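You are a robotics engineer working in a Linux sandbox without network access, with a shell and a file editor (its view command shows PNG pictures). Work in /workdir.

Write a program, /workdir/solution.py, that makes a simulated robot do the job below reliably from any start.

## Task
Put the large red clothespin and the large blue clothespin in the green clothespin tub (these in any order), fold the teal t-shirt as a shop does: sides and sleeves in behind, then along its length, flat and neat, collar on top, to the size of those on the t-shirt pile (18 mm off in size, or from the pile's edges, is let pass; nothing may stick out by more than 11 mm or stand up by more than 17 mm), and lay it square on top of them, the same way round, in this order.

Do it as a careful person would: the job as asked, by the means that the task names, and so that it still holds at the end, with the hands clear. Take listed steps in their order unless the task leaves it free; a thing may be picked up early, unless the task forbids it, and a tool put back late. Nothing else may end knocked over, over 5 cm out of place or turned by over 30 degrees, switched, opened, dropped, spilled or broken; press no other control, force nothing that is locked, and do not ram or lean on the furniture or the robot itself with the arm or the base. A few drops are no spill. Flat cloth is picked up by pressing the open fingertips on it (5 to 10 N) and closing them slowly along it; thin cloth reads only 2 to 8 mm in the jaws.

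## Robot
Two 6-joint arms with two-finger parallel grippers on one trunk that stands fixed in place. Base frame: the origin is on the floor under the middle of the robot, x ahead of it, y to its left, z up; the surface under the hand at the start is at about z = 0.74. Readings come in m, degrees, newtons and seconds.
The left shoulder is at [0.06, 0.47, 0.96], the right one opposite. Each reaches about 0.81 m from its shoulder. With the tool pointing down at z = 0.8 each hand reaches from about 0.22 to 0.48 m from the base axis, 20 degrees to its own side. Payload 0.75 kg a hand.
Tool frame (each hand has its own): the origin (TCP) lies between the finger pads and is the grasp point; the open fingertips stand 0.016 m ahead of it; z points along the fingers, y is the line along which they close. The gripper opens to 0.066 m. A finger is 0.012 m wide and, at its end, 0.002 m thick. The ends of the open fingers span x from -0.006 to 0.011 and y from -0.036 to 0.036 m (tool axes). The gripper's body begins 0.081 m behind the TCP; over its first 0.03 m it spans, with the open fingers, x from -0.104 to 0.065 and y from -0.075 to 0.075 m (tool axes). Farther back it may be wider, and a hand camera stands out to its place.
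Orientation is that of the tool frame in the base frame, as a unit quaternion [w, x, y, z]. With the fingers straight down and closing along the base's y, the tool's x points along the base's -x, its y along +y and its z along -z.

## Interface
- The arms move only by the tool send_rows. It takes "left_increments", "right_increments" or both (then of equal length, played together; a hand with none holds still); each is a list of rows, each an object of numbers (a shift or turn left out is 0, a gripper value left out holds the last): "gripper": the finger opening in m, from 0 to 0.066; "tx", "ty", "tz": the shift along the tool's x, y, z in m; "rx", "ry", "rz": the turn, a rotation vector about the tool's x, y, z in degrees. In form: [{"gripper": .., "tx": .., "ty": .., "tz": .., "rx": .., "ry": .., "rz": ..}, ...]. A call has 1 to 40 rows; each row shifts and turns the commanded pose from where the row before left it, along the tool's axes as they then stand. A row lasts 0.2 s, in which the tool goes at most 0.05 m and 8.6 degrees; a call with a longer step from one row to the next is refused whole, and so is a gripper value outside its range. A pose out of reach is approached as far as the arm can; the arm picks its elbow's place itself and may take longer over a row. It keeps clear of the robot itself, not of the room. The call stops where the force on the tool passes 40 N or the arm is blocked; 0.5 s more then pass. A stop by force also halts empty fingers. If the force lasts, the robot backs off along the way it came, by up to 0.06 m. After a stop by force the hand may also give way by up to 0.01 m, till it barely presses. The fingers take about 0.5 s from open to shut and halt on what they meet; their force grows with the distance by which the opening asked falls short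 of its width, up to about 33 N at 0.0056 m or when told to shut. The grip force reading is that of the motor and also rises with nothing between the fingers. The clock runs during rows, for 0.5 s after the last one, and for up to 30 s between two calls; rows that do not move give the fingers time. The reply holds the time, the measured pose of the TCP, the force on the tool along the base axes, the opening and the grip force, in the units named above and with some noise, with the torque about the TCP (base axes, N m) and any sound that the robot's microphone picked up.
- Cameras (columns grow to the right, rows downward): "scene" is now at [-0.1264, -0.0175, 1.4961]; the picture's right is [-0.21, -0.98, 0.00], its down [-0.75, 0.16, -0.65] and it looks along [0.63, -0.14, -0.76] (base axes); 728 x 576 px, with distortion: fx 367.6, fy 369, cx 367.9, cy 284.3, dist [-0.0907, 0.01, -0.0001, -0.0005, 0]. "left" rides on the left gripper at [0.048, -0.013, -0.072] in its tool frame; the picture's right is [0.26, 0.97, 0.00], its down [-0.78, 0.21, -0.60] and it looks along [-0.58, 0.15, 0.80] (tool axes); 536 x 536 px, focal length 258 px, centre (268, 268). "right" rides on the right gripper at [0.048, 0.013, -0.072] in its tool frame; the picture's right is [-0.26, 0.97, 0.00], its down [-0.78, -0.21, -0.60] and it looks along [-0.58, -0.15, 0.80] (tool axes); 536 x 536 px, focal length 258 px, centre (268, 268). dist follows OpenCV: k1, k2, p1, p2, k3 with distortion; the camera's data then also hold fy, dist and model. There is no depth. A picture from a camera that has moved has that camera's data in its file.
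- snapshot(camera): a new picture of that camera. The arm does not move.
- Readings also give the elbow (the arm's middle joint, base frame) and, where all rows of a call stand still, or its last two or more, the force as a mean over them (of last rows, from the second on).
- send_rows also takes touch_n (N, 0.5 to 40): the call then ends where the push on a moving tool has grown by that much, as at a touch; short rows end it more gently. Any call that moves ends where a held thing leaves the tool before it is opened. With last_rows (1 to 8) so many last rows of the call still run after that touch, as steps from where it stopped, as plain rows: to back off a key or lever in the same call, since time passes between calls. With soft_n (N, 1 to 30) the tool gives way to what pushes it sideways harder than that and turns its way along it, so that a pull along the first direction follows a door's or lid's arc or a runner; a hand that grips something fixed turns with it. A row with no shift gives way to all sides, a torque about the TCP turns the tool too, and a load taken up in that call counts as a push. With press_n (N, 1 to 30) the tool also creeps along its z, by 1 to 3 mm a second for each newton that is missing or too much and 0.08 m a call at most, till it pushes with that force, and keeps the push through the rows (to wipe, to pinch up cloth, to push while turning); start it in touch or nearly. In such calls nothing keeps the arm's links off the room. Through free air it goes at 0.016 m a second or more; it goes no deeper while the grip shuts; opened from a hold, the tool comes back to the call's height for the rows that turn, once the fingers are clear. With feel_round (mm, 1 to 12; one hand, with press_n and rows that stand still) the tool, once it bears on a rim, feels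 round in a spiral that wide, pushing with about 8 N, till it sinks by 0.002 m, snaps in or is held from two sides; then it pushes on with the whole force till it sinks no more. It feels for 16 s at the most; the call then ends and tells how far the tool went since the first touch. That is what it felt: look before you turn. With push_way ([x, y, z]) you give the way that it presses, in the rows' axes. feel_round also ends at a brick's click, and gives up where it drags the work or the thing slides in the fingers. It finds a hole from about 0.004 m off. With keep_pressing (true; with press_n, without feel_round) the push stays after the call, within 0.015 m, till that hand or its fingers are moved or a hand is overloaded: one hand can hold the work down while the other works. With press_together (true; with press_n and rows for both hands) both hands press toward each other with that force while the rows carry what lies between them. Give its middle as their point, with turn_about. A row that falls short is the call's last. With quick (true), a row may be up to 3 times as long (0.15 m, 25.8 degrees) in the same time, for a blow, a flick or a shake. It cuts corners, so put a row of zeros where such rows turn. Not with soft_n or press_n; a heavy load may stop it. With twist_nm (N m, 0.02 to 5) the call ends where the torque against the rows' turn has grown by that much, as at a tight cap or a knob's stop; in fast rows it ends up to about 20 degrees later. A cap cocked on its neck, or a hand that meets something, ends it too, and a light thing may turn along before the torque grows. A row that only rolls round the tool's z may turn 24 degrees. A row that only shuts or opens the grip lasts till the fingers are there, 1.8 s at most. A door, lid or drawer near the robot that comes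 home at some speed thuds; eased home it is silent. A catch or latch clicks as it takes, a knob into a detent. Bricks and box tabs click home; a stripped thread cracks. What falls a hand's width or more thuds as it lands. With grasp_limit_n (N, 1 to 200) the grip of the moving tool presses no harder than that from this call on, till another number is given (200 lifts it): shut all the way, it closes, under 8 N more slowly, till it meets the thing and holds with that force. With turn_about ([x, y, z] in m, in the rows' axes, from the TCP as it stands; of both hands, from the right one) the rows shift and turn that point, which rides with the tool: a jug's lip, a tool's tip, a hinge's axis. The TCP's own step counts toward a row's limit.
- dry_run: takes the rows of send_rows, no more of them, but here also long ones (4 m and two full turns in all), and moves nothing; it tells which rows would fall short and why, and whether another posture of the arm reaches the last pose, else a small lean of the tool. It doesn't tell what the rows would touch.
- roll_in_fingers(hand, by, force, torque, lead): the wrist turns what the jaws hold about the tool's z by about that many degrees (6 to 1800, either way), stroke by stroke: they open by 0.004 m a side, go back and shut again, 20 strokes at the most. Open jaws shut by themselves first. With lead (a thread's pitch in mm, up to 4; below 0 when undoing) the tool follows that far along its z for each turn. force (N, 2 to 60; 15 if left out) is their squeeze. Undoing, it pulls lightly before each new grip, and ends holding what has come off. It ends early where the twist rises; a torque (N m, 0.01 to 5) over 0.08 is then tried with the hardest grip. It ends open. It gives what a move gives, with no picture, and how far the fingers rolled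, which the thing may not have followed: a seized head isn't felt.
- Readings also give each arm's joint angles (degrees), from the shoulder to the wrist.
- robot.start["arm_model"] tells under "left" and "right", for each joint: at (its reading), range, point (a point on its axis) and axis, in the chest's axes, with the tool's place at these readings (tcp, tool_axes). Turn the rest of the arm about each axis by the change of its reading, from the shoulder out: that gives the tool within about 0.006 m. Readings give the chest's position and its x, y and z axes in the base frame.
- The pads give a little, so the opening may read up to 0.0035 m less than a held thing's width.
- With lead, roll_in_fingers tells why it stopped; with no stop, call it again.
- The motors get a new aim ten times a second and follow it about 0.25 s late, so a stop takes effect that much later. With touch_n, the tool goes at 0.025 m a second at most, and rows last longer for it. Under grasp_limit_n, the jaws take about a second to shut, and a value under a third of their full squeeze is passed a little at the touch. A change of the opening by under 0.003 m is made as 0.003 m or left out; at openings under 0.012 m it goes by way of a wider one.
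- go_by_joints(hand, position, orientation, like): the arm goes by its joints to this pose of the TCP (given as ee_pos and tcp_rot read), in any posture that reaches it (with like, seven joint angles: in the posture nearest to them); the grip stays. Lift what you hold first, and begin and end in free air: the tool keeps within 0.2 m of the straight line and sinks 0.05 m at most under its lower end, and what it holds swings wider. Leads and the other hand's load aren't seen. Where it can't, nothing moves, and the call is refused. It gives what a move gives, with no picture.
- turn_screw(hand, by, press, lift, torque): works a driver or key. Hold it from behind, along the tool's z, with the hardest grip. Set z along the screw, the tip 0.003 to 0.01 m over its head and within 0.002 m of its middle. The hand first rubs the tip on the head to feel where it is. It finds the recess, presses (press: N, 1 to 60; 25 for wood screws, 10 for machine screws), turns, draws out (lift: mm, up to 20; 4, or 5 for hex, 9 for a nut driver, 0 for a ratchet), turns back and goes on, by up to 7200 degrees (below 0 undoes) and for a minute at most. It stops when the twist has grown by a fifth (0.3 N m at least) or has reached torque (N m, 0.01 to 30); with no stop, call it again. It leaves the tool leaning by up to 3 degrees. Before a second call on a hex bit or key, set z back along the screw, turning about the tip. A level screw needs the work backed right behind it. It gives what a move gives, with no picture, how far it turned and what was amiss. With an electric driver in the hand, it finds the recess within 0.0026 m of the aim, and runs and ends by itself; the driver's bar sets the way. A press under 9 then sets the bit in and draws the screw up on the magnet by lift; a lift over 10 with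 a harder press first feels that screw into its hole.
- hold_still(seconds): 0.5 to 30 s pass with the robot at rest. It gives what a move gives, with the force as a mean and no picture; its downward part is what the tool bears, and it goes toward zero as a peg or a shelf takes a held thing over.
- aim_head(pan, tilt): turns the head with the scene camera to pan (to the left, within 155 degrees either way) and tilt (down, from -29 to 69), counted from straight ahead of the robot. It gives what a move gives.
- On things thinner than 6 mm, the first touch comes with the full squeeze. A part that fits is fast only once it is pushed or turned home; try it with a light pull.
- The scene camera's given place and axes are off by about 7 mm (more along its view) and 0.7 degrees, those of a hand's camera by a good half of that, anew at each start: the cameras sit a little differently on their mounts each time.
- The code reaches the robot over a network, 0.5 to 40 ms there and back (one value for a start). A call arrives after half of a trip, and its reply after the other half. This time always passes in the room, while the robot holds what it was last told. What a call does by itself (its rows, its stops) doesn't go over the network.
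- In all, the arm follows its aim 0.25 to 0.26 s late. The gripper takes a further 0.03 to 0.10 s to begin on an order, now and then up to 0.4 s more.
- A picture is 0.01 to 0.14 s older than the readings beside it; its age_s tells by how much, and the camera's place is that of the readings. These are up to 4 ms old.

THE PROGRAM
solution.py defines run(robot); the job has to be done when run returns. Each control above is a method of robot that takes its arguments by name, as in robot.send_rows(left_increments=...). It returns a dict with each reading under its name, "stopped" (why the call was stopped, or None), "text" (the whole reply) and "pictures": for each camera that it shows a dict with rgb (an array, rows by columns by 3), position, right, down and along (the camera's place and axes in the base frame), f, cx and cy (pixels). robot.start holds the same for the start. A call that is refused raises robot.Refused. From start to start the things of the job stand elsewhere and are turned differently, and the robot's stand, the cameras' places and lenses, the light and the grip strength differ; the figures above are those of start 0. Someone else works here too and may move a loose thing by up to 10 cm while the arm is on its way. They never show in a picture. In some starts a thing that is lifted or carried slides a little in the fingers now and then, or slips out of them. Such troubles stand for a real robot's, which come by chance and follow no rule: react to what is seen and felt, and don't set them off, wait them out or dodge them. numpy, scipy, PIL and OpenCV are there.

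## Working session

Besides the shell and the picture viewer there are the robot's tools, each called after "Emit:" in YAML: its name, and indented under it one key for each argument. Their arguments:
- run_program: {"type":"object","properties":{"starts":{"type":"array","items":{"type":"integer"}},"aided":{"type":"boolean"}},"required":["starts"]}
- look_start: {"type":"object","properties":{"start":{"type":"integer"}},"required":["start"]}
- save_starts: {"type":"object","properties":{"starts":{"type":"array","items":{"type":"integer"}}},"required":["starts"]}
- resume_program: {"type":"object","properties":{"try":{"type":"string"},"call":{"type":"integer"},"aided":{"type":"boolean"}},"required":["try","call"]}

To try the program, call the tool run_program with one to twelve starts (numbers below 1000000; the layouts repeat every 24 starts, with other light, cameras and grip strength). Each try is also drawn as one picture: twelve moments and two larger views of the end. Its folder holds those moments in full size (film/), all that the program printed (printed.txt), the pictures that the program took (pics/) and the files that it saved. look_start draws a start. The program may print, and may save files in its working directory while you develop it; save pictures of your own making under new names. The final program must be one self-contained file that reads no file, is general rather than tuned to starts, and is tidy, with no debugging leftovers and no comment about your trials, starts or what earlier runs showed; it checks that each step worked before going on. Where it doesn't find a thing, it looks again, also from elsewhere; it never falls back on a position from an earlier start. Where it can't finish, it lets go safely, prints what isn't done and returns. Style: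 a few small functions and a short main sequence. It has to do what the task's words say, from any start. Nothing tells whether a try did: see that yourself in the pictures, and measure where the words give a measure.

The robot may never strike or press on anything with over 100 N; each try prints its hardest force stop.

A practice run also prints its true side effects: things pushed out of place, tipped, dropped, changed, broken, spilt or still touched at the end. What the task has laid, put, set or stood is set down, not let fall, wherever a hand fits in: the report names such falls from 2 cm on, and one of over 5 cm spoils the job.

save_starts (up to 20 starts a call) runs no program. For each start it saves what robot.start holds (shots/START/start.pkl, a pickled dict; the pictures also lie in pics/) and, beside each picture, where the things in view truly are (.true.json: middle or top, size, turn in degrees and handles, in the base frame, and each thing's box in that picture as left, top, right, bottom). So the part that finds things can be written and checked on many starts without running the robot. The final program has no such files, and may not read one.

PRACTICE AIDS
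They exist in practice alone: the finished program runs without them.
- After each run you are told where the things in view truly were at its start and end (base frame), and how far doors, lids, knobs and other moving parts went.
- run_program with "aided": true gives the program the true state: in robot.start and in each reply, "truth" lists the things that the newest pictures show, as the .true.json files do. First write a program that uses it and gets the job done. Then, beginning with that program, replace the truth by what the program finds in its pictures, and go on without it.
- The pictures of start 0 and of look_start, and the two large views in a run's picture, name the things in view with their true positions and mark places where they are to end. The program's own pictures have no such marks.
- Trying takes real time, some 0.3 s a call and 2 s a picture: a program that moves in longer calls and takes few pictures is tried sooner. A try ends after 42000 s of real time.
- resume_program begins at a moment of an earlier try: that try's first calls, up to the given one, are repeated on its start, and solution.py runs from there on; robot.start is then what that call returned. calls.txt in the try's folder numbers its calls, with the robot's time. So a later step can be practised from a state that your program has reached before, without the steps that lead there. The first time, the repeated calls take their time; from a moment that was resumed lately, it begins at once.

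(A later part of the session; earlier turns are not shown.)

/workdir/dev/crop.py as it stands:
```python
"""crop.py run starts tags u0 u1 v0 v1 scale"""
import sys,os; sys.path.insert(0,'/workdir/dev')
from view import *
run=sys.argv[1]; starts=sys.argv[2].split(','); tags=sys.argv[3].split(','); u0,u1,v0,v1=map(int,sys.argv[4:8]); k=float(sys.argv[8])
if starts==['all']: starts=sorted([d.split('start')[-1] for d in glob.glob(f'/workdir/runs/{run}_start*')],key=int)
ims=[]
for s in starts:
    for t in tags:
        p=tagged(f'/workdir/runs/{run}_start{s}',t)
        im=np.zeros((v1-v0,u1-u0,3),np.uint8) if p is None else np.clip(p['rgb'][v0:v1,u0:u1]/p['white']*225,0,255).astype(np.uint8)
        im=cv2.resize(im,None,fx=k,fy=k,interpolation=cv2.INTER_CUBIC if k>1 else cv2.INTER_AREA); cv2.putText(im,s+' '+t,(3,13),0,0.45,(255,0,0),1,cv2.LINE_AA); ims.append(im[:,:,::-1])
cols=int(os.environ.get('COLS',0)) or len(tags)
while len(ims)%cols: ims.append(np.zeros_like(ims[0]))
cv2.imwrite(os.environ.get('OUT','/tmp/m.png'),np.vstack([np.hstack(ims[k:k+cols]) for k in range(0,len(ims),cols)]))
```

View /tmp/a.png

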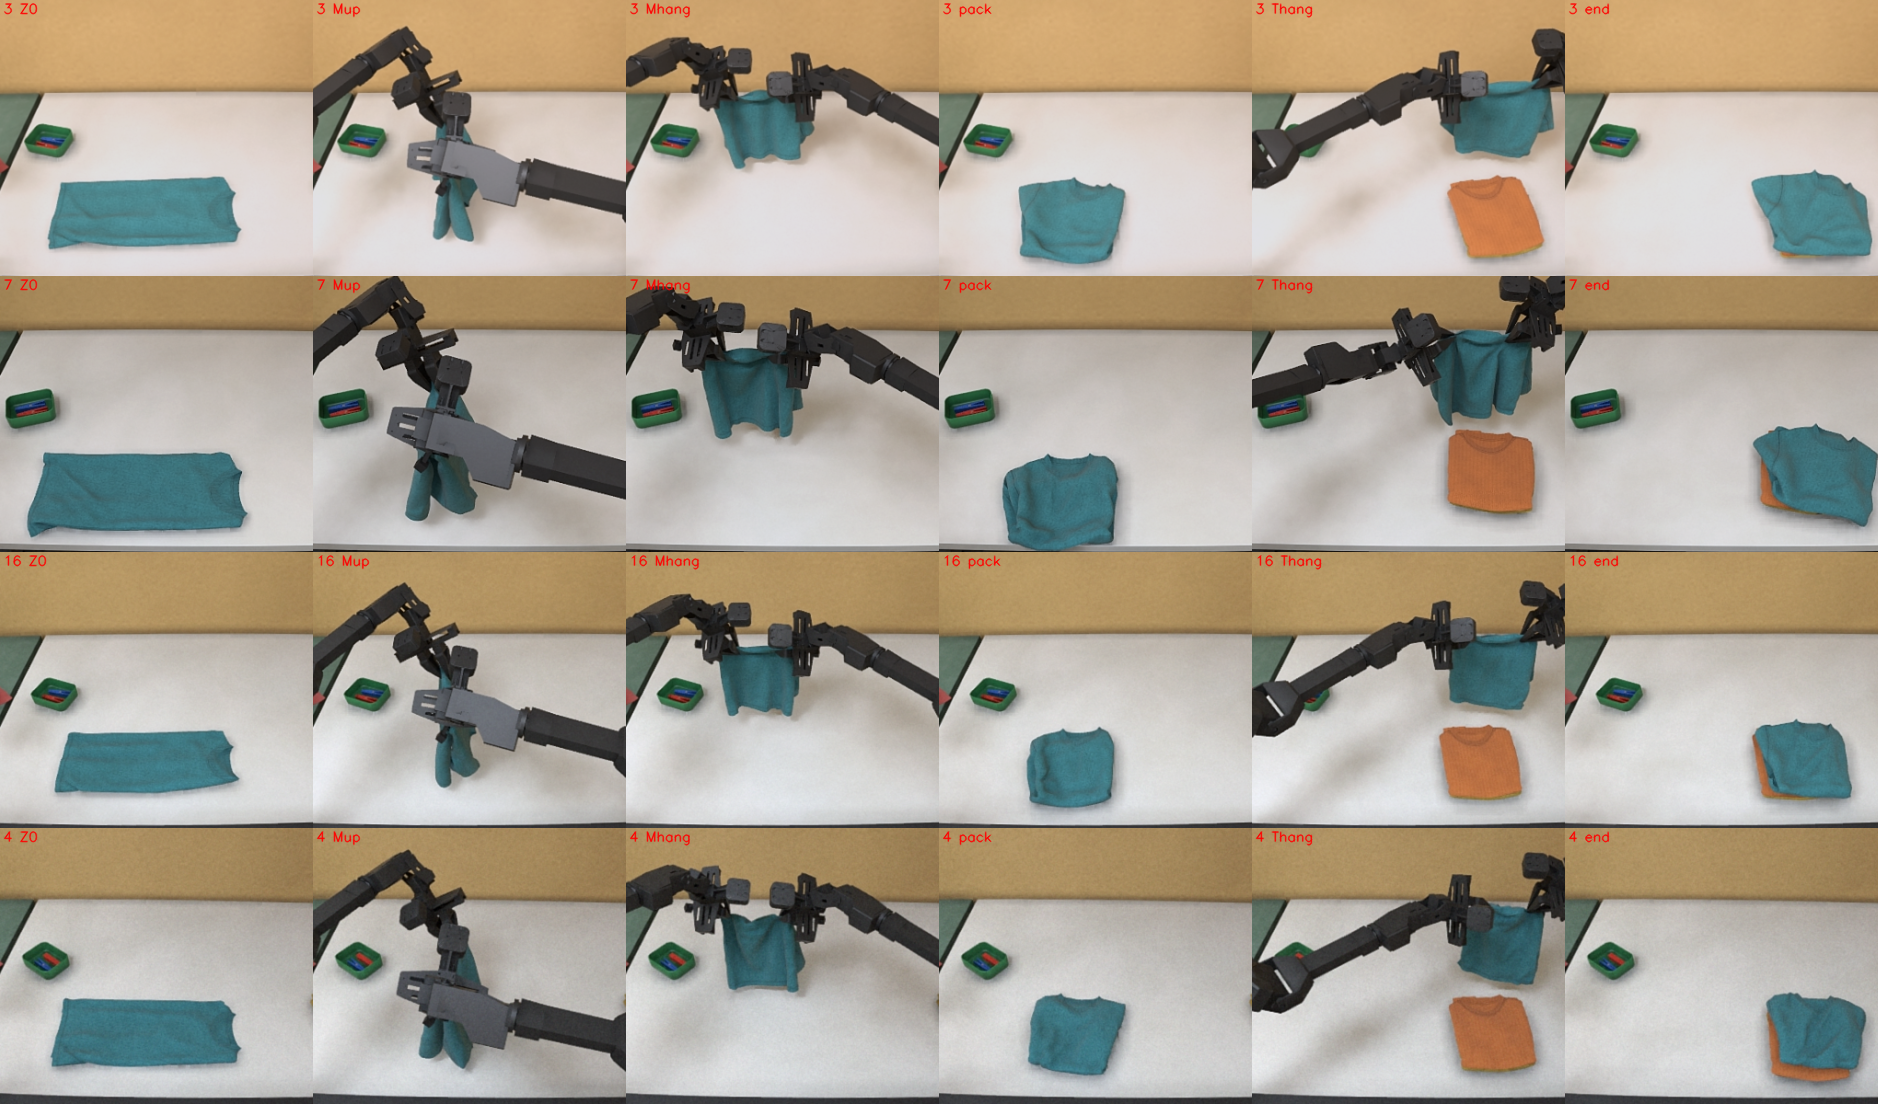

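```bash
cd /workdir; COLS=6 python3 dev/crop.py 015 3,7,10,15,17 R,A,B,Hapex,H,pack 170 510 120 420 0.92; cp /tmp/m.png /tmp/a.png; sed -n 100,230p dev/e015.py
```

```text
def first_side(A, pic, near, y0, bite):
    m, span, ang = take_fold_line(A, pic, 'B', bite); y0 -= span / 2; yaws = {'left': -90, 'right': 90}
    A.play({**pair([m[0] - 0.04, m[1]], span, ang + 180, 0.90, yaws), 'step': 0.035}, pair([0.52, y0], span, 90, 1.15, yaws), pair([0.68, y0], span, 90, 1.17, yaws, 20), dict(rows=2))
    A.snap(tag='Bhang')
    A.play(*[{**pair([near + x, y0], span, 90, z, yaws), 'step': 0.035} for x, z in ((0.33, 1.07), (0.16, 0.90), (0.04, 0.795), (0, 0.772))])
    let_go(A, 0.022)
    return A.snap(tag='B')

def second_side(A, pic):
    C = cloth(pic); o, ang = edge_line(C, -90, -1, 0.05, 0.36); u, v = unit(ang), unit(ang + 90); print('near edge', o, ang)
    corner, cuff = tip(C[(C - o) @ u < 0.15], v - u, 0.006), tip(C[(C - o) @ u > 0.2], unit(ang + 80), 0.004)
    ring = C[abs(np.linalg.norm(C - cuff, axis=1) - 0.07) < 0.003]; top = heading(cuff - tip(ring, u, 0.003)); print('corner', corner, 'cuff', cuff, top)
    pts = {'left': corner - v * 0.011 + u * 0.008, 'right': cuff - unit(top) * 0.016 + unit(top + 90) * 0.006}
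    yaw0 = {'left': ang + 90, 'right': top}
    pinch(A, {h: square(h, at(p, 0.76), yaw0[h]) for h, p in pts.items()}, 0.03, scene=pic, tag='A')
    turn = {'left': -170 - yaw0['left'], 'right': 180 - 2 * (top - ang - 90)}
    legs = []
    for t in (0.15, 0.35, 0.55, 0.75, 0.9, 1.0):
        leg = {'step': 0.03}
        for h, p in pts.items():
            d = (p - o) @ v - (0.2 if h == 'left' else 0.212)
            q = p + A.off[h] - v * (2 * d - (0.012 if h == 'left' else -0.008)) * (1 - np.cos(np.pi * t)) / 2
            leg[h] = reach(h, at(q, 0.758 + 0.012 * t + 0.8 * d * np.sin(np.pi * t)), yaw0[h] + turn[h] * t)
        legs.append(leg)
    A.play(*legs)
    let_go(A, 0.022)
    return A.snap(tag='A')

def end_over(A, pic, hem):
    """hem=1: hem onto the collar, left hand far; hem=0: collar onto the hem, left hand near"""
    C = cloth(pic, TABLE + 0.008); o, ang, half, length = strip_frame(C, -90, 0.04, 0.36); print('strip', o, ang, half, length)
    u, v = unit(ang), unit(ang + 90)
    if hem:
        pts = {h: tip(C[(C - o) @ u < 0.1], v * s - u, 0.006) + u * 0.014 - v * s * 0.008 for h, s in SIDE.items()}
        yaw0 = {'left': ang, 'right': ang + 180}; flap = 0.218
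    else:
        u, v, o = -u, -v, o + u * length
        pts = {h: tip(C[(C - o) @ u < 0.1], v * s - u * 0.8, 0.004) + u * 0.012 - v * s * 0.006 for h, s in SIDE.items()}
        yaw0 = {'left': ang, 'right': ang + 180}; flap = L - np.mean([(p - o) @ u for p in pts.values()])
    turn = lambda h, t: 180 * SIDE[h] * np.clip((t - (0.5 if h == 'left' and hem else 0.15)) / 0.42, 0, 1)
    pinch(A, {h: leaning(h, at(p, 0.76), yaw0[h], 10, heading(-v * SIDE[h])) for h, p in pts.items()}, 0.036, scene=pic, tag='H', thick=0.008)
    span = np.linalg.norm(pts['left'] - pts['right']) - 0.004; m = (pts['left'] + pts['right']) / 2
    line = lambda y: m + u * (y - m[1]) / u[1]
    def leg(p, z, t, step=0.03):
        return {**{h: reach(h, at(p + A.off[h] + v * s * span / 2, z), yaw0[h] + turn(h, t)) for h, s in SIDE.items()}, 'step': step}
    if hem: A.play(leg(line(0.21), 0.86, 0.2), leg(line(0.235), 1.01, 0.4), leg(line(0.17), 0.99, 0.5))
    else: A.play(leg(line(-0.21), 0.86, 0.2), leg(line(-0.235), 0.98, 0.4), leg(line(-0.15), 0.97, 0.5))
    C = cloth(A.snap(tag='Hapex'))
    far = at(A.truth['neck'], 0) + u * 0.013 if hem else at(np.mean(A.truth['own_corners'][:2], 0), 0) + u * 0.006
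    far = m + u * ((far - m) @ u); print('far end', far, tip(C, u, 0.004))
    end = far - u * (0.035 if hem else L - flap + 0.008)
    A.play(leg(end - u * flap * 0.62, 0.76 + flap * 0.74, 0.65), leg(end - u * flap * 0.22, 0.77 + flap * 0.33, 0.9), leg(end - u * 0.01, 0.80, 1, 0.02), leg(end, 0.782, 1, 0.02))
    let_go(A, 0.025)
    return A.snap(tag='H')

def hang_and_lay(A, pts, yaw0, turn, end, ang, top, tag, first=0.0):
    """lift by the fold, turn, and lay toward the robot so that the fold ends at `end`"""
    pts = {h: p + A.off[h] for h, p in pts.items()}
    m, span, a0 = (pts['left'] + pts['right']) / 2, np.linalg.norm(pts['left'] - pts['right']) + 0.006, heading(pts['left'] - pts['right'])
    a1 = near_angle(ang + 90, a0 + turn, 360); w = unit(ang)
    def leg(p, z, t, step=0.03):
        a = a0 + (a1 - a0) * t
        return {**{h: moved(h, pose_at(at(at(p, 0) + unit(a) * s * span / 2, z), yaw0[h] + a - a0, 15 * t, a - 90 * (1 + s))) for h, s in SIDE.items()}, 'step': step}
    back = unit(a0 - 90) * first
    A.play(leg(m + back * 0.4, 0.88, 0), leg(m + back, 1.03, 0), dict(rows=1))
    A.snap(tag=tag + 'up')
    A.play(leg((m + end + w * 0.29) / 2, top + 0.30, 0.7 if turn else 0.5), leg(end + w * 0.30, top + 0.295, 1), dict(rows=3))
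    A.snap(tag=tag + 'hang'); A.snap('right', tag + 'hangr')
    A.play(*[leg(end + w * x, top + 0.016 + z, 1, 0.022) for x, z in ((0.265, 0.245), (0.225, 0.215), (0.12, 0.115), (0.04, 0.05), (0, 0.018))])
    let_go(A, 0.025)

def by_middle(A, pic, along):
    C = cloth(pic, TABLE + 0.008); o, ang, half, length = strip_frame(C, -90, 0.08, 0.36); print('strip', o, ang, half, length)
    u, v = unit(ang), unit(ang + 90); um = length / 2 - 0.005
    edge = ends(C, o, v, u, um); inset = 0.016 if along else 0.008
    pts = {'left': o + u * um + v * (edge[1] - inset), 'right': o + u * um + v * (edge[0] + inset)}
    yaw0 = {h: ang + (90 if along else 0) for h in HANDS}
    P = {h: leaning(h, at(p, 0.76), yaw0[h], 0 if along else 8, heading(-v * SIDE[h]), 15 * (along and h == 'right')) for h, p in pts.items()}
    pinch(A, P, 0.04, scene=pic, tag='M', thick=0.008)
    hang_and_lay(A, pts, yaw0, 90, np.array([0.34, 0.09, 0]), 0, TABLE, 'M')
    return A.snap(tag='pack')

def by_fold(A, pic, ang0, yaw0, turn, end, ang1, top, tag):
    C = cloth(pic, TABLE + 0.012); o, ang, half, length = strip_frame(C, ang0, 0.03, 0.15); print('pack', o, ang, half, length)
    u, v = unit(ang), unit(ang + 90)
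    pts = {h: o + v * s * (half - 0.02) + u * (ends(C, o, u, v, s * (half - 0.025))[0] + 0.008) for h, s in SIDE.items()}
    yaw0 = {h: ang + y for h, y in yaw0.items()}
    P = {h: leaning(h, at(p, 0.76), yaw0[h], 10, ang, 15 * (ang0 == 90 and h == 'left')) for h, p in pts.items()}
    pinch(A, P, 0.045, scene=pic, tag=tag, thick=0.012)
    hang_and_lay(A, pts, yaw0, turn, end, ang1, top, tag, 0.12)

def trail_round(A, pic):
    C = cloth(pic, TABLE + 0.012); o, ang, half, length = strip_frame(C, -90, 0.03, 0.15); print('pack', o, ang, half, length)
    u, v = unit(ang), unit(ang + 90); p = o + v * 0.025 + u * (ends(C, o, u, v, 0.025)[0] + 0.008)
    pinch(A, {'left': leaning('left', at(p, 0.76), ang + 90, 10, ang)}, 0.045, scene=pic, tag='U', thick=0.012)
    legs = []; yaw = ang + 90
    for k in range(9):
        p = p + unit(yaw + 90 - 62) * 0.030; yaw -= 10
        legs.append(dict(left=reach('left', at(p, 0.785), yaw), step=0.02))
    A.play(*legs, dict(left=shifted(legs[-1]['left'], -UP * 0.012)))
    let_go(A, 0.025)
    return A.snap(tag='pack')

def by_sides(A, pic, ang0, flip, c, pyaw, leans):
    C = cloth(pic, TABLE + 0.012); o, ang, half, length = strip_frame(C, ang0, 0.06, 0.17); print('pack', o, ang, half, length)
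    u, v = unit(ang), unit(ang + 90); length = ((C - o) @ u).max()
    along = 0.045 if flip else length - 0.05
    edge = ends(C, o, v, u, along); edge = {'left': edge[1], 'right': edge[0]}
    for k, lean in enumerate(leans):
        opening = 0.055 if lean < 25 else 0.05
        pts = {h: o + u * along + v * (edge[h] - s * (opening / 2 * np.cos(np.radians(lean)) - 0.008 + 0.008 * (lean > 40))) for h, s in SIDE.items()}
        yaw0 = {h: ang - 180 * s * flip for h, s in SIDE.items()}
        P = {h: moved(h, pose_at(at(p, 0.76), yaw0[h], lean, ang - 90 * SIDE[h])) for h, p in pts.items()}
        pinch(A, P, opening, scene=pic, tag=f'T{k}', thick=0.016)
        pts = {h: p + A.off[h] for h, p in pts.items()}
        span = np.linalg.norm(pts['left'] - pts['right']) - 0.006; m = (pts['left'] + pts['right']) / 2
        def leg(p, z, a, t, tilt, step=0.03):
            return {**{h: moved(h, pose_at(at(at(p, 0) + unit(a + 90) * s * span / 2, z), yaw0[h] + a - ang + 180 * s * flip * t, tilt, a - 90 * s)) for h, s in SIDE.items()}, 'step': step}
        d = u if flip else -u
        A.play(leg(m + d * 0.015, 0.84, ang, 0.05, lean, 0.02), dict(rows=1)); A.snap(tag=f'T{k}up'); [A.snap(h, f'T{k}up{h[0]}') for h in HANDS]
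        if min(p[2] for p in A.truth['own_corners'] + [A.truth['neck']]) > 0.748 and A.truth['neck'][2] > 0.765 or k == len(leans) - 1: break
        A.play(leg(m, 0.775, ang, 0, lean, 0.02)); let_go(A, 0.04); pic = A.snap(tag=f'T{k}back')
    hang = (length - 0.045 if flip else length - 0.05); w = unit(pyaw); start = c - w * (L / 2 + 0.005); top = 0.782 + 0.016
    A.play(leg(m + d * 0.10, 0.77 + hang, ang, 0.4, 65), leg(m + d * 0.10, top + hang + 0.05, ang, 0.5, 70), leg(start + w * 0.0, top + hang + 0.04, pyaw, 0.55, 70), dict(rows=2))
    A.snap(tag='Thang')
    A.play(*[leg(start + w * (hang + 0.005) * x, top + 0.012 + hang * z, pyaw, t, tilt, 0.02) for x, z, t, tilt in ((0.02, 0.97, 0.55, 70), (0.3, 0.78, 0.65, 65), (0.62, 0.5, 0.8, 58), (0.9, 0.18, 0.95, 50), (1.0, 0.0, 1, 48))])
    A.snap(tag='Tlaid')
    A.play({**{h: shifted(A.cmd[h], UP * 0.006) for h in HANDS}, 'left_grip': 0.025, 'right_grip': 0.025, 'rows': 2},
           {**{h: shifted(A.cmd[h], UP * 0.015 + unit(pyaw + 90) * s * 0.035) for h, s in SIDE.items()}, 'step': 0.015})
    park(A)
```

View /tmp/a.png

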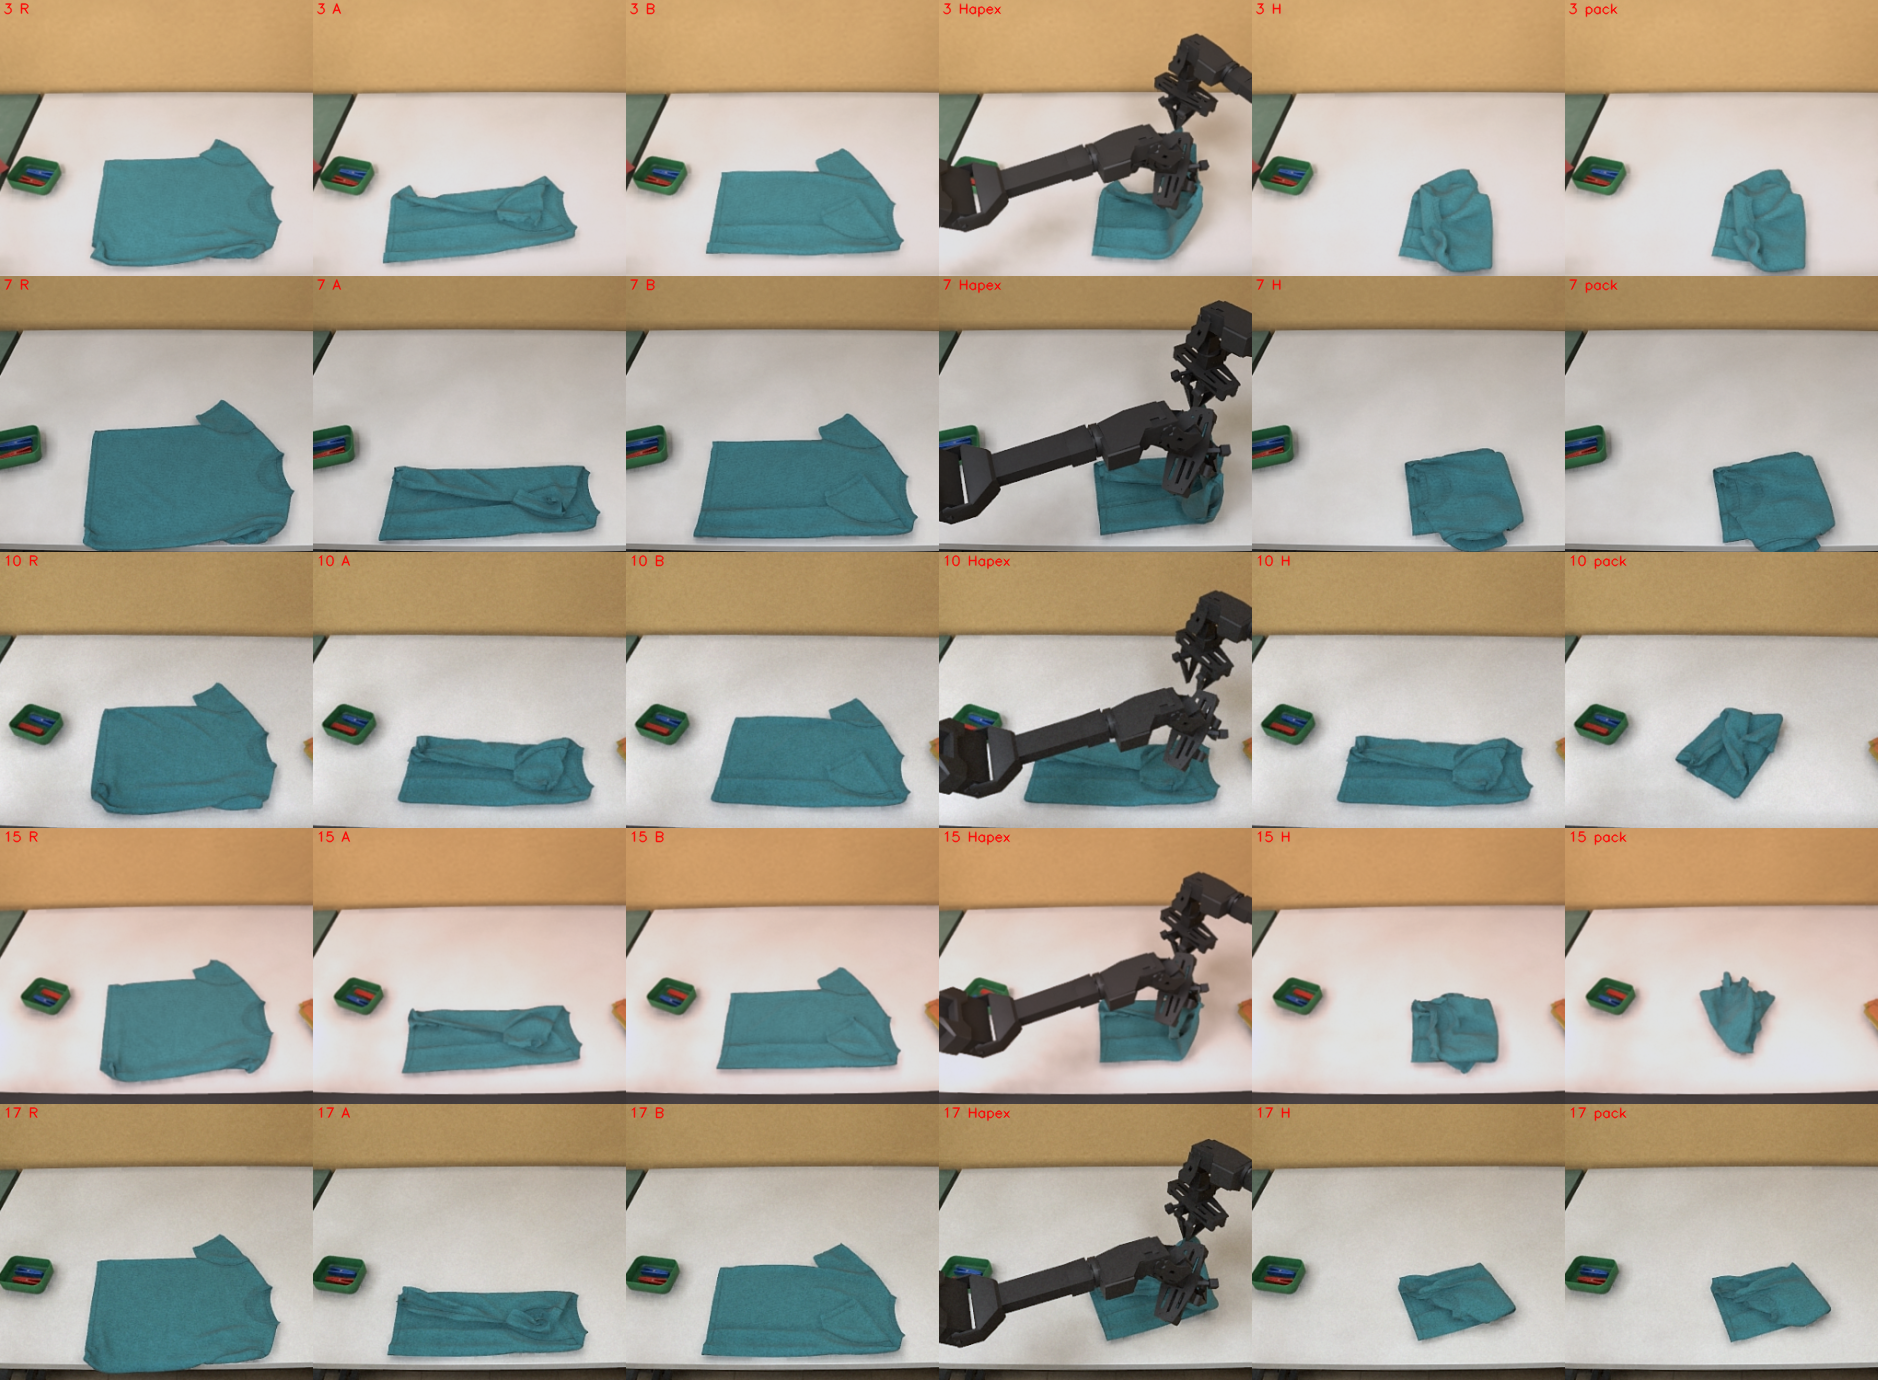

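```bash
cd /workdir; for s in 3 7 16 4 17 10 23 0 1 5 6 15; do echo "== $s $(grep -h variant runs/017_start$s/log.txt)"; grep -h "^pinched [EMT]\|^packet\|^Z result\|snap scene \(Z0 \|Mup\|Mhang\|pack\|Thang\|end \)" runs/017_start$s/log.txt | cut -c1-210; done; COLS=6 python3 dev/crop.py 017 3,7,16 Eridge,Ml,Mr,Mhangr,Tl,Tr 0 536 0 536 0.58
```

```text
== 3 variant T2
#53 snap scene Z0 own=[[0.434, 0.333, 0.742], [0.356, 0.33, 0.742], [0.459, -0.01, 0.746], [0.37, -0.048, 0.746]] neck=[0.402, -0.135, 0.742] open=0.53 top=0.764 
Z result -0.172 0.202 -88.761 0.485
pinched E [0.0036, 0.0064]
pinched M [0.0053, 0.0085]
#68 snap scene Mup own=[[0.466, 0.119, 0.792], [0.333, 0.11, 0.793], [0.418, 0.102, 0.861], [0.466, 0.107, 0.794]] neck=[0.353, 0.085, 0.789] open=0.11 top=1.03 
#71 snap scene Mhang own=[[0.546, 0.199, 0.789], [0.566, 0.076, 0.803], [0.564, 0.136, 0.877], [0.558, 0.198, 0.785]] neck=[0.573, 0.05, 0.808] open=0.1 top=1.035 
#77 snap scene pack own=[[0.455, 0.24, 0.752], [0.465, 0.089, 0.752], [0.41, 0.147, 0.749], [0.47, 0.227, 0.741]] neck=[0.489, 0.083, 0.742] open=0.34 top=0.784 [[0.259, 0.035, 0.761], [0.464, -0.01, 0.746], [0
packet [0.252 0.134 0.   ] 0.42 [0.22  0.248 0.274] 0.254
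pinched T [0.0069, 0.0071]
#96 snap scene Thang own=[[0.561, -0.095, 0.841], [0.534, -0.208, 0.83], [0.546, -0.177, 0.898], [0.567, -0.059, 0.859]] neck=[0.56, -0.22, 0.844] open=0.11 top=1.073 
#102 snap scene end own=[[0.47, -0.075, 0.794], [0.477, -0.217, 0.791], [0.414, -0.187, 0.793], [0.457, -0.052, 0.788]] neck=[0.481, -0.237, 0.793] open=0.34 top=0.816 [[0.25, -0.28, 0.792], [0.44, -0.323, 0.75
packet [ 0.242 -0.179  0.   ] 6.722 [0.23  0.246 0.267] 0.252
== 7 variant T2
#52 snap scene Z0 own=[[0.465, 0.338, 0.742], [0.335, 0.33, 0.742], [0.462, -0.02, 0.741], [0.371, -0.041, 0.747]] neck=[0.397, -0.136, 0.742] open=0.55 top=0.765 
Z result -0.172 0.211 -90.248 0.487
pinched E [0.0081, 0.007]
pinched M [0.0054, 0.0051]
#67 snap scene Mup own=[[0.498, 0.151, 0.802], [0.327, 0.139, 0.804], [0.401, 0.116, 0.855], [0.422, 0.109, 0.854]] neck=[0.404, 0.058, 0.8] open=0.15 top=1.029 
#70 snap scene Mhang own=[[0.529, 0.225, 0.8], [0.558, 0.072, 0.806], [0.585, 0.131, 0.871], [0.576, 0.157, 0.856]] neck=[0.592, 0.119, 0.808] open=0.12 top=1.039 
#76 snap scene pack own=[[0.446, 0.265, 0.742], [0.459, 0.05, 0.745], [0.421, 0.136, 0.752], [0.416, 0.171, 0.752]] neck=[0.498, 0.126, 0.742] open=0.33 top=0.792 [[0.26, 0.226, 0.763], [0.265, 0.02, 0.759], [0
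packet [0.251 0.125 0.   ] 5.811 [0.222 0.254 0.269] 0.258
pinched T [0.0073, 0.0089]
#96 snap scene Thang own=[[0.548, -0.037, 0.813], [0.586, -0.164, 0.85], [0.58, -0.114, 0.888], [0.574, -0.022, 0.851]] neck=[0.59, -0.13, 0.838] open=0.1 top=1.075 
#102 snap scene end own=[[0.569, -0.077, 0.783], [0.527, -0.257, 0.772], [0.498, -0.195, 0.79], [0.53, -0.073, 0.787]] neck=[0.551, -0.228, 0.782] open=0.34 top=0.819 [[0.307, -0.263, 0.76], [0.506, -0.333, 0.7
packet [ 0.29  -0.188  0.   ] 4.897 [0.175 0.237 0.269] 0.279
== 16 variant T2
#52 snap scene Z0 own=[[0.448, 0.333, 0.742], [0.379, 0.33, 0.742], [0.46, -0.023, 0.741], [0.361, -0.046, 0.751]] neck=[0.393, -0.137, 0.742] open=0.5 top=0.763 
Z result -0.172 0.193 -88.857 0.484
pinched E [0.0038, 0.0078]
pinched M [0.0067, 0.0075]
#67 snap scene Mup own=[[0.499, 0.118, 0.817], [0.316, 0.111, 0.789], [0.429, 0.108, 0.846], [0.419, 0.093, 0.846]] neck=[0.412, 0.065, 0.79] open=0.11 top=1.039 
#70 snap scene Mhang own=[[0.545, 0.223, 0.81], [0.568, 0.085, 0.794], [0.562, 0.156, 0.866], [0.578, 0.138, 0.843]] neck=[0.597, 0.105, 0.798] open=0.1 top=1.034 
#76 snap scene pack own=[[0.459, 0.241, 0.742], [0.484, 0.083, 0.745], [0.427, 0.165, 0.745], [0.452, 0.151, 0.747]] neck=[0.508, 0.118, 0.742] open=0.31 top=0.789 [[0.274, 0.227, 0.761], [0.287, 0.024, 0.755],
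packet [0.262 0.13  0.   ] 4.051 [0.205 0.229 0.233] 0.249
pinched T [0.0081, 0.007]
#95 snap scene Thang own=[[0.573, -0.081, 0.84], [0.537, -0.216, 0.819], [0.557, -0.142, 0.889], [0.573, -0.097, 0.884]] neck=[0.572, -0.17, 0.843] open=0.1 top=1.07 
#101 snap scene end own=[[0.494, -0.062, 0.793], [0.503, -0.23, 0.771], [0.454, -0.16, 0.787], [0.46, -0.112, 0.788]] neck=[0.507, -0.199, 0.783] open=0.31 top=0.817 [[0.276, -0.069, 0.796], [0.272, -0.259, 0.7
packet [ 0.261 -0.155  0.   ] 3.67 [0.196 0.213 0.228] 0.248
== 4 variant T4
#56 snap scene Z0 own=[[0.478, 0.333, 0.742], [0.361, 0.32, 0.742], [0.447, -0.029, 0.741], [0.358, -0.044, 0.747]] neck=[0.41, -0.146, 0.742] open=0.55 top=0.761 
Z result -0.172 0.213 -90.565 0.488
pinched M [0.0059, 0.0054]
#62 snap scene Mup own=[[0.475, 0.074, 0.756], [0.327, 0.126, 0.781], [0.393, 0.103, 0.807], [0.396, 0.087, 0.825]] neck=[0.398, 0.063, 0.764] open=0.11 top=1.012 
#65 snap scene Mhang own=[[0.568, 0.207, 0.767], [0.546, 0.055, 0.786], [0.559, 0.109, 0.81], [0.564, 0.127, 0.831]] neck=[0.584, 0.127, 0.775] open=0.11 top=1.019 
#71 snap scene pack own=[[0.502, 0.192, 0.756], [0.472, 0.043, 0.745], [0.476, 0.097, 0.748], [0.458, 0.125, 0.749]] neck=[0.519, 0.114, 0.742] open=0.3 top=0.78 [[0.274, 0.04, 0.759], [0.493, -0.018, 0.755], [
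packet [0.278 0.132 0.   ] -5.335 [0.201 0.227 0.251] 0.248
pinched T [0.0086, 0.0083]
#90 snap scene Thang own=[[0.586, -0.11, 0.827], [0.53, -0.239, 0.815], [0.546, -0.22, 0.835], [0.546, -0.15, 0.886]] neck=[0.554, -0.148, 0.835] open=0.11 top=1.06 
#96 snap scene end own=[[0.516, -0.112, 0.774], [0.483, -0.285, 0.755], [0.483, -0.272, 0.772], [0.452, -0.175, 0.787]] neck=[0.502, -0.195, 0.768] open=0.31 top=0.818 [[0.287, -0.084, 0.793], [0.276, -0.27, 0.
packet [ 0.268 -0.179  0.   ] -2.771 [0.194 0.222 0.255] 0.225
== 17 variant T4
#52 snap scene Z0 own=[[0.46, 0.335, 0.742], [0.323, 0.337, 0.742], [0.449, 0.002, 0.743], [0.376, -0.048, 0.747]] neck=[0.389, -0.13, 0.742] open=0.52 top=0.765 
Z result -0.172 0.197 -88.061 0.478
pinched M [0.0065, 0.0043]
#58 snap scene Mup own=[[0.492, 0.104, 0.783], [0.341, 0.16, 0.742], [0.38, 0.108, 0.769], [0.408, 0.099, 0.824]] neck=[0.383, 0.083, 0.776] open=0.13 top=1.013 
#61 snap scene Mhang own=[[0.564, 0.211, 0.785], [0.494, 0.059, 0.743], [0.575, 0.085, 0.777], [0.567, 0.126, 0.828]] neck=[0.592, 0.088, 0.79] open=0.12 top=1.017 
#67 snap scene pack own=[[0.487, 0.229, 0.745], [0.429, 0.057, 0.741], [0.498, 0.091, 0.744], [0.473, 0.14, 0.754]] neck=[0.514, 0.098, 0.754] open=0.31 top=0.782 [[0.298, 0.041, 0.753], [0.482, -0.029, 0.745],
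packet [0.282 0.132 0.   ] -5.162 [0.189 0.253 0.261] 0.242
pinched T [0.0074, 0.0037]
#86 snap scene Thang own=[[0.597, -0.105, 0.843], [0.503, -0.268, 0.796], [0.577, -0.225, 0.826], [0.593, -0.113, 0.886]] neck=[0.599, -0.184, 0.845] open=0.13 top=1.058 
#92 snap scene end own=[[0.523, -0.096, 0.796], [0.502, -0.275, 0.745], [0.536, -0.243, 0.78], [0.49, -0.11, 0.791]] neck=[0.523, -0.203, 0.789] open=0.34 top=0.815 [[0.297, -0.086, 0.788], [0.315, -0.27, 0.796
packet [ 0.299 -0.175  0.   ] 1.294 [0.196 0.246 0.29 ] 0.24
== 10 variant T1
#52 snap scene Z0 own=[[0.453, 0.337, 0.742], [0.36, 0.346, 0.742], [0.464, 0.0, 0.741], [0.367, -0.048, 0.753]] neck=[0.381, -0.123, 0.742] open=0.52 top=0.763 
Z result -0.172 0.206 -91.017 0.491
pinched M [0.0041, 0.0065]
#65 snap scene Mup own=[[0.469, 0.092, 0.761], [0.324, 0.08, 0.766], [0.393, 0.081, 0.869], [0.488, 0.063, 0.825]] neck=[0.36, 0.012, 0.842] open=0.15 top=1.028 
#74 snap scene Mhang own=[[0.402, 0.123, 0.77], [0.421, -0.06, 0.774], [0.421, -0.004, 0.878], [0.437, 0.049, 0.842]] neck=[0.467, -0.009, 0.844] open=0.14 top=1.036 
#80 snap scene pack own=[[0.497, 0.249, 0.753], [0.504, 0.05, 0.755], [0.431, 0.101, 0.747], [0.462, 0.151, 0.747]] neck=[0.494, 0.104, 0.754] open=0.28 top=0.789 [[0.275, 0.196, 0.752], [0.293, 0.004, 0.761], 
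packet [0.273 0.089 0.   ] 11.564 [0.211 0.216 0.247] 0.253
pinched T [0.0, 0.0054]
#99 snap scene Thang own=[[0.529, -0.188, 0.742], [0.521, -0.3, 0.802], [0.534, -0.246, 0.876], [0.568, -0.188, 0.741]] neck=[0.555, -0.288, 0.854] open=0.12 top=1.058 
#105 snap scene end own=[[0.513, -0.191, 0.742], [0.45, -0.328, 0.75], [0.411, -0.268, 0.781], [0.53, -0.168, 0.741]] neck=[0.429, -0.326, 0.761] open=0.26 top=0.823 [[0.233, -0.262, 0.8], [0.387, -0.385, 0.746
packet [ 0.235 -0.264  0.   ] 8.948 [0.123 0.2   0.152] 0.268
== 23 variant T1
#52 snap scene Z0 own=[[0.482, 0.337, 0.742], [0.35, 0.321, 0.742], [0.474, -0.029, 0.741], [0.359, -0.037, 0.746]] neck=[0.407, -0.137, 0.742] open=0.54 top=0.765 
Z result -0.172 0.202 -89.888 0.476
pinched M [0.0041, 0.0052]
#65 snap scene Mup own=[[0.471, 0.131, 0.766], [0.344, 0.085, 0.784], [0.419, 0.062, 0.85], [0.47, 0.075, 0.837]] neck=[0.401, 0.027, 0.829] open=0.15 top=1.027 
#74 snap scene Mhang own=[[0.38, 0.133, 0.773], [0.42, -0.043, 0.791], [0.419, -0.009, 0.846], [0.428, 0.068, 0.847]] neck=[0.473, 0.032, 0.832] open=0.14 top=1.03 
#80 snap scene pack own=[[0.399, 0.221, 0.741], [0.481, 0.053, 0.746], [0.456, 0.087, 0.75], [0.443, 0.154, 0.757]] neck=[0.493, 0.123, 0.742] open=0.3 top=0.783 [[0.272, 0.178, 0.754], [0.278, -0.003, 0.749], 
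packet [0.266 0.087 0.   ] 11.681 [0.205 0.231 0.251] 0.237
pinched T [0.007, 0.0064]
#100 snap scene Thang own=[[0.536, -0.034, 0.79], [0.559, -0.187, 0.828], [0.557, -0.152, 0.857], [0.572, -0.063, 0.828]] neck=[0.581, -0.164, 0.815] open=0.11 top=1.059 
#106 snap scene end own=[[0.563, -0.104, 0.759], [0.505, -0.265, 0.771], [0.48, -0.236, 0.787], [0.531, -0.135, 0.787]] neck=[0.529, -0.247, 0.776] open=0.32 top=0.819 [[0.281, -0.26, 0.789], [0.479, -0.343, 0.
packet [ 0.285 -0.19   0.   ] 4.541 [0.173 0.229 0.231] 0.264
== 0 variant D1
#52 snap scene Z0 own=[[0.451, 0.398, 0.742], [0.372, 0.387, 0.741], [0.456, 0.046, 0.741], [0.359, 0.023, 0.749]] neck=[0.393, -0.079, 0.742] open=0.52 top=0.762 
Z result -0.172 0.209 -89.101 0.488
pinched M [0.0042, 0.0038]
#67 snap scene Mup own=[[0.496, 0.181, 0.78], [0.335, 0.155, 0.757], [0.324, 0.147, 0.825], [0.436, 0.124, 0.851]] neck=[0.402, 0.062, 0.824] open=0.17 top=1.028 
#76 snap scene Mhang own=[[0.402, 0.128, 0.816], [0.409, -0.058, 0.812], [0.429, -0.077, 0.874], [0.458, 0.053, 0.907]] neck=[0.481, 0.024, 0.869] open=0.16 top=1.071 
#82 snap scene end own=[[0.533, -0.129, 0.794], [0.532, -0.311, 0.787], [0.505, -0.305, 0.806], [0.483, -0.167, 0.786]] neck=[0.528, -0.228, 0.79] open=0.3 top=0.847 [[0.301, -0.133, 0.785], [0.328, -0.327, 0.7
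packet [ 0.301 -0.228  0.   ] 0.838 [0.208 0.25  0.252] 0.26
== 1 variant D2
#52 snap scene Z0 own=[[0.472, 0.399, 0.742], [0.388, 0.39, 0.742], [0.473, 0.039, 0.741], [0.369, 0.023, 0.754]] neck=[0.397, -0.077, 0.742] open=0.53 top=0.763 
Z result -0.172 0.208 -89.949 0.492
pinched M [0.0072, 0.005]
#71 snap scene Mup own=[[0.498, 0.141, 0.769], [0.344, 0.143, 0.769], [0.375, 0.12, 0.849], [0.41, 0.104, 0.871]] neck=[0.396, 0.083, 0.834] open=0.14 top=1.027 
#78 snap scene Mhang own=[[0.402, 0.081, 0.811], [0.433, -0.036, 0.822], [0.455, -0.027, 0.905], [0.432, 0.03, 0.934]] neck=[0.49, 0.009, 0.886] open=0.12 top=1.076 
#84 snap scene end own=[[0.533, -0.181, 0.79], [0.512, -0.29, 0.786], [0.46, -0.304, 0.8], [0.424, -0.209, 0.786]] neck=[0.506, -0.25, 0.796] open=0.26 top=0.826 [[0.291, -0.168, 0.791], [0.293, -0.335, 0.796],
packet [ 0.29  -0.256  0.   ] 6.458 [0.193 0.208 0.224] 0.248
== 5 variant D1
#52 snap scene Z0 own=[[0.458, 0.403, 0.742], [0.361, 0.389, 0.742], [0.455, 0.034, 0.741], [0.357, 0.021, 0.76]] neck=[0.402, -0.076, 0.742] open=0.54 top=0.769 
Z result -0.172 0.215 -89.351 0.487
pinched M [0.0064, 0.0037]
#67 snap scene Mup own=[[0.503, 0.156, 0.779], [0.302, 0.152, 0.75], [0.382, 0.129, 0.822], [0.405, 0.097, 0.872]] neck=[0.425, 0.068, 0.826] open=0.16 top=1.032 
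#75 snap scene Mhang own=[[0.411, 0.099, 0.828], [0.397, -0.093, 0.808], [0.443, -0.015, 0.878], [0.444, 0.047, 0.935]] neck=[0.486, 0.041, 0.879] open=0.14 top=1.082 
#81 snap scene end own=[[0.544, -0.128, 0.789], [0.51, -0.324, 0.774], [0.483, -0.253, 0.795], [0.455, -0.179, 0.79]] neck=[0.527, -0.214, 0.789] open=0.32 top=0.813 [[0.308, -0.115, 0.781], [0.322, -0.326, 0.7
packet [ 0.299 -0.222  0.   ] -1.673 [0.226 0.248 0.256] 0.234
== 6 variant D2
#52 snap scene Z0 own=[[0.447, 0.392, 0.743], [0.354, 0.397, 0.742], [0.457, 0.053, 0.741], [0.371, 0.018, 0.753]] neck=[0.406, -0.076, 0.742] open=0.54 top=0.762 
Z result -0.172 0.207 -87.392 0.482
pinched M [0.0046, 0.0057]
#71 snap scene Mup own=[[0.509, 0.15, 0.779], [0.339, 0.133, 0.766], [0.373, 0.123, 0.86], [0.461, 0.127, 0.848]] neck=[0.398, 0.09, 0.832] open=0.14 top=1.029 
#79 snap scene Mhang own=[[0.413, 0.094, 0.813], [0.426, -0.054, 0.82], [0.441, -0.032, 0.924], [0.441, 0.053, 0.895]] neck=[0.481, -0.003, 0.882] open=0.13 top=1.075 
#86 snap scene end own=[[0.56, -0.164, 0.782], [0.529, -0.332, 0.778], [0.469, -0.277, 0.789], [0.486, -0.163, 0.791]] neck=[0.529, -0.246, 0.789] open=0.3 top=0.825 [[0.303, -0.333, 0.792], [0.513, -0.37, 0.74
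packet [ 0.305 -0.242  0.   ] 8.521 [0.193 0.229 0.251] 0.252
== 15 variant D2
#52 snap scene Z0 own=[[0.465, 0.402, 0.742], [0.338, 0.389, 0.742], [0.457, 0.035, 0.746], [0.362, 0.021, 0.749]] neck=[0.395, -0.07, 0.742] open=0.52 top=0.765 
Z result -0.172 0.2 -89.385 0.483
pinched M [0.0042, 0.0061]
#71 snap scene Mup own=[[0.504, 0.15, 0.757], [0.319, 0.151, 0.771], [0.357, 0.143, 0.849], [0.441, 0.121, 0.828]] neck=[0.387, 0.078, 0.829] open=0.14 top=1.024 
#80 snap scene Mhang own=[[0.391, 0.109, 0.807], [0.436, -0.04, 0.815], [0.437, -0.033, 0.899], [0.43, 0.051, 0.891]] neck=[0.487, 0.03, 0.882] open=0.14 top=1.067 
#86 snap scene end own=[[0.461, -0.104, 0.798], [0.494, -0.271, 0.782], [0.435, -0.29, 0.791], [0.422, -0.184, 0.787]] neck=[0.458, -0.206, 0.789] open=0.29 top=0.825 [[0.233, -0.191, 0.801], [0.28, -0.353, 0.7
packet [ 0.259 -0.273  0.   ] 20.327 [0.184 0.226 0.248] 0.252
```

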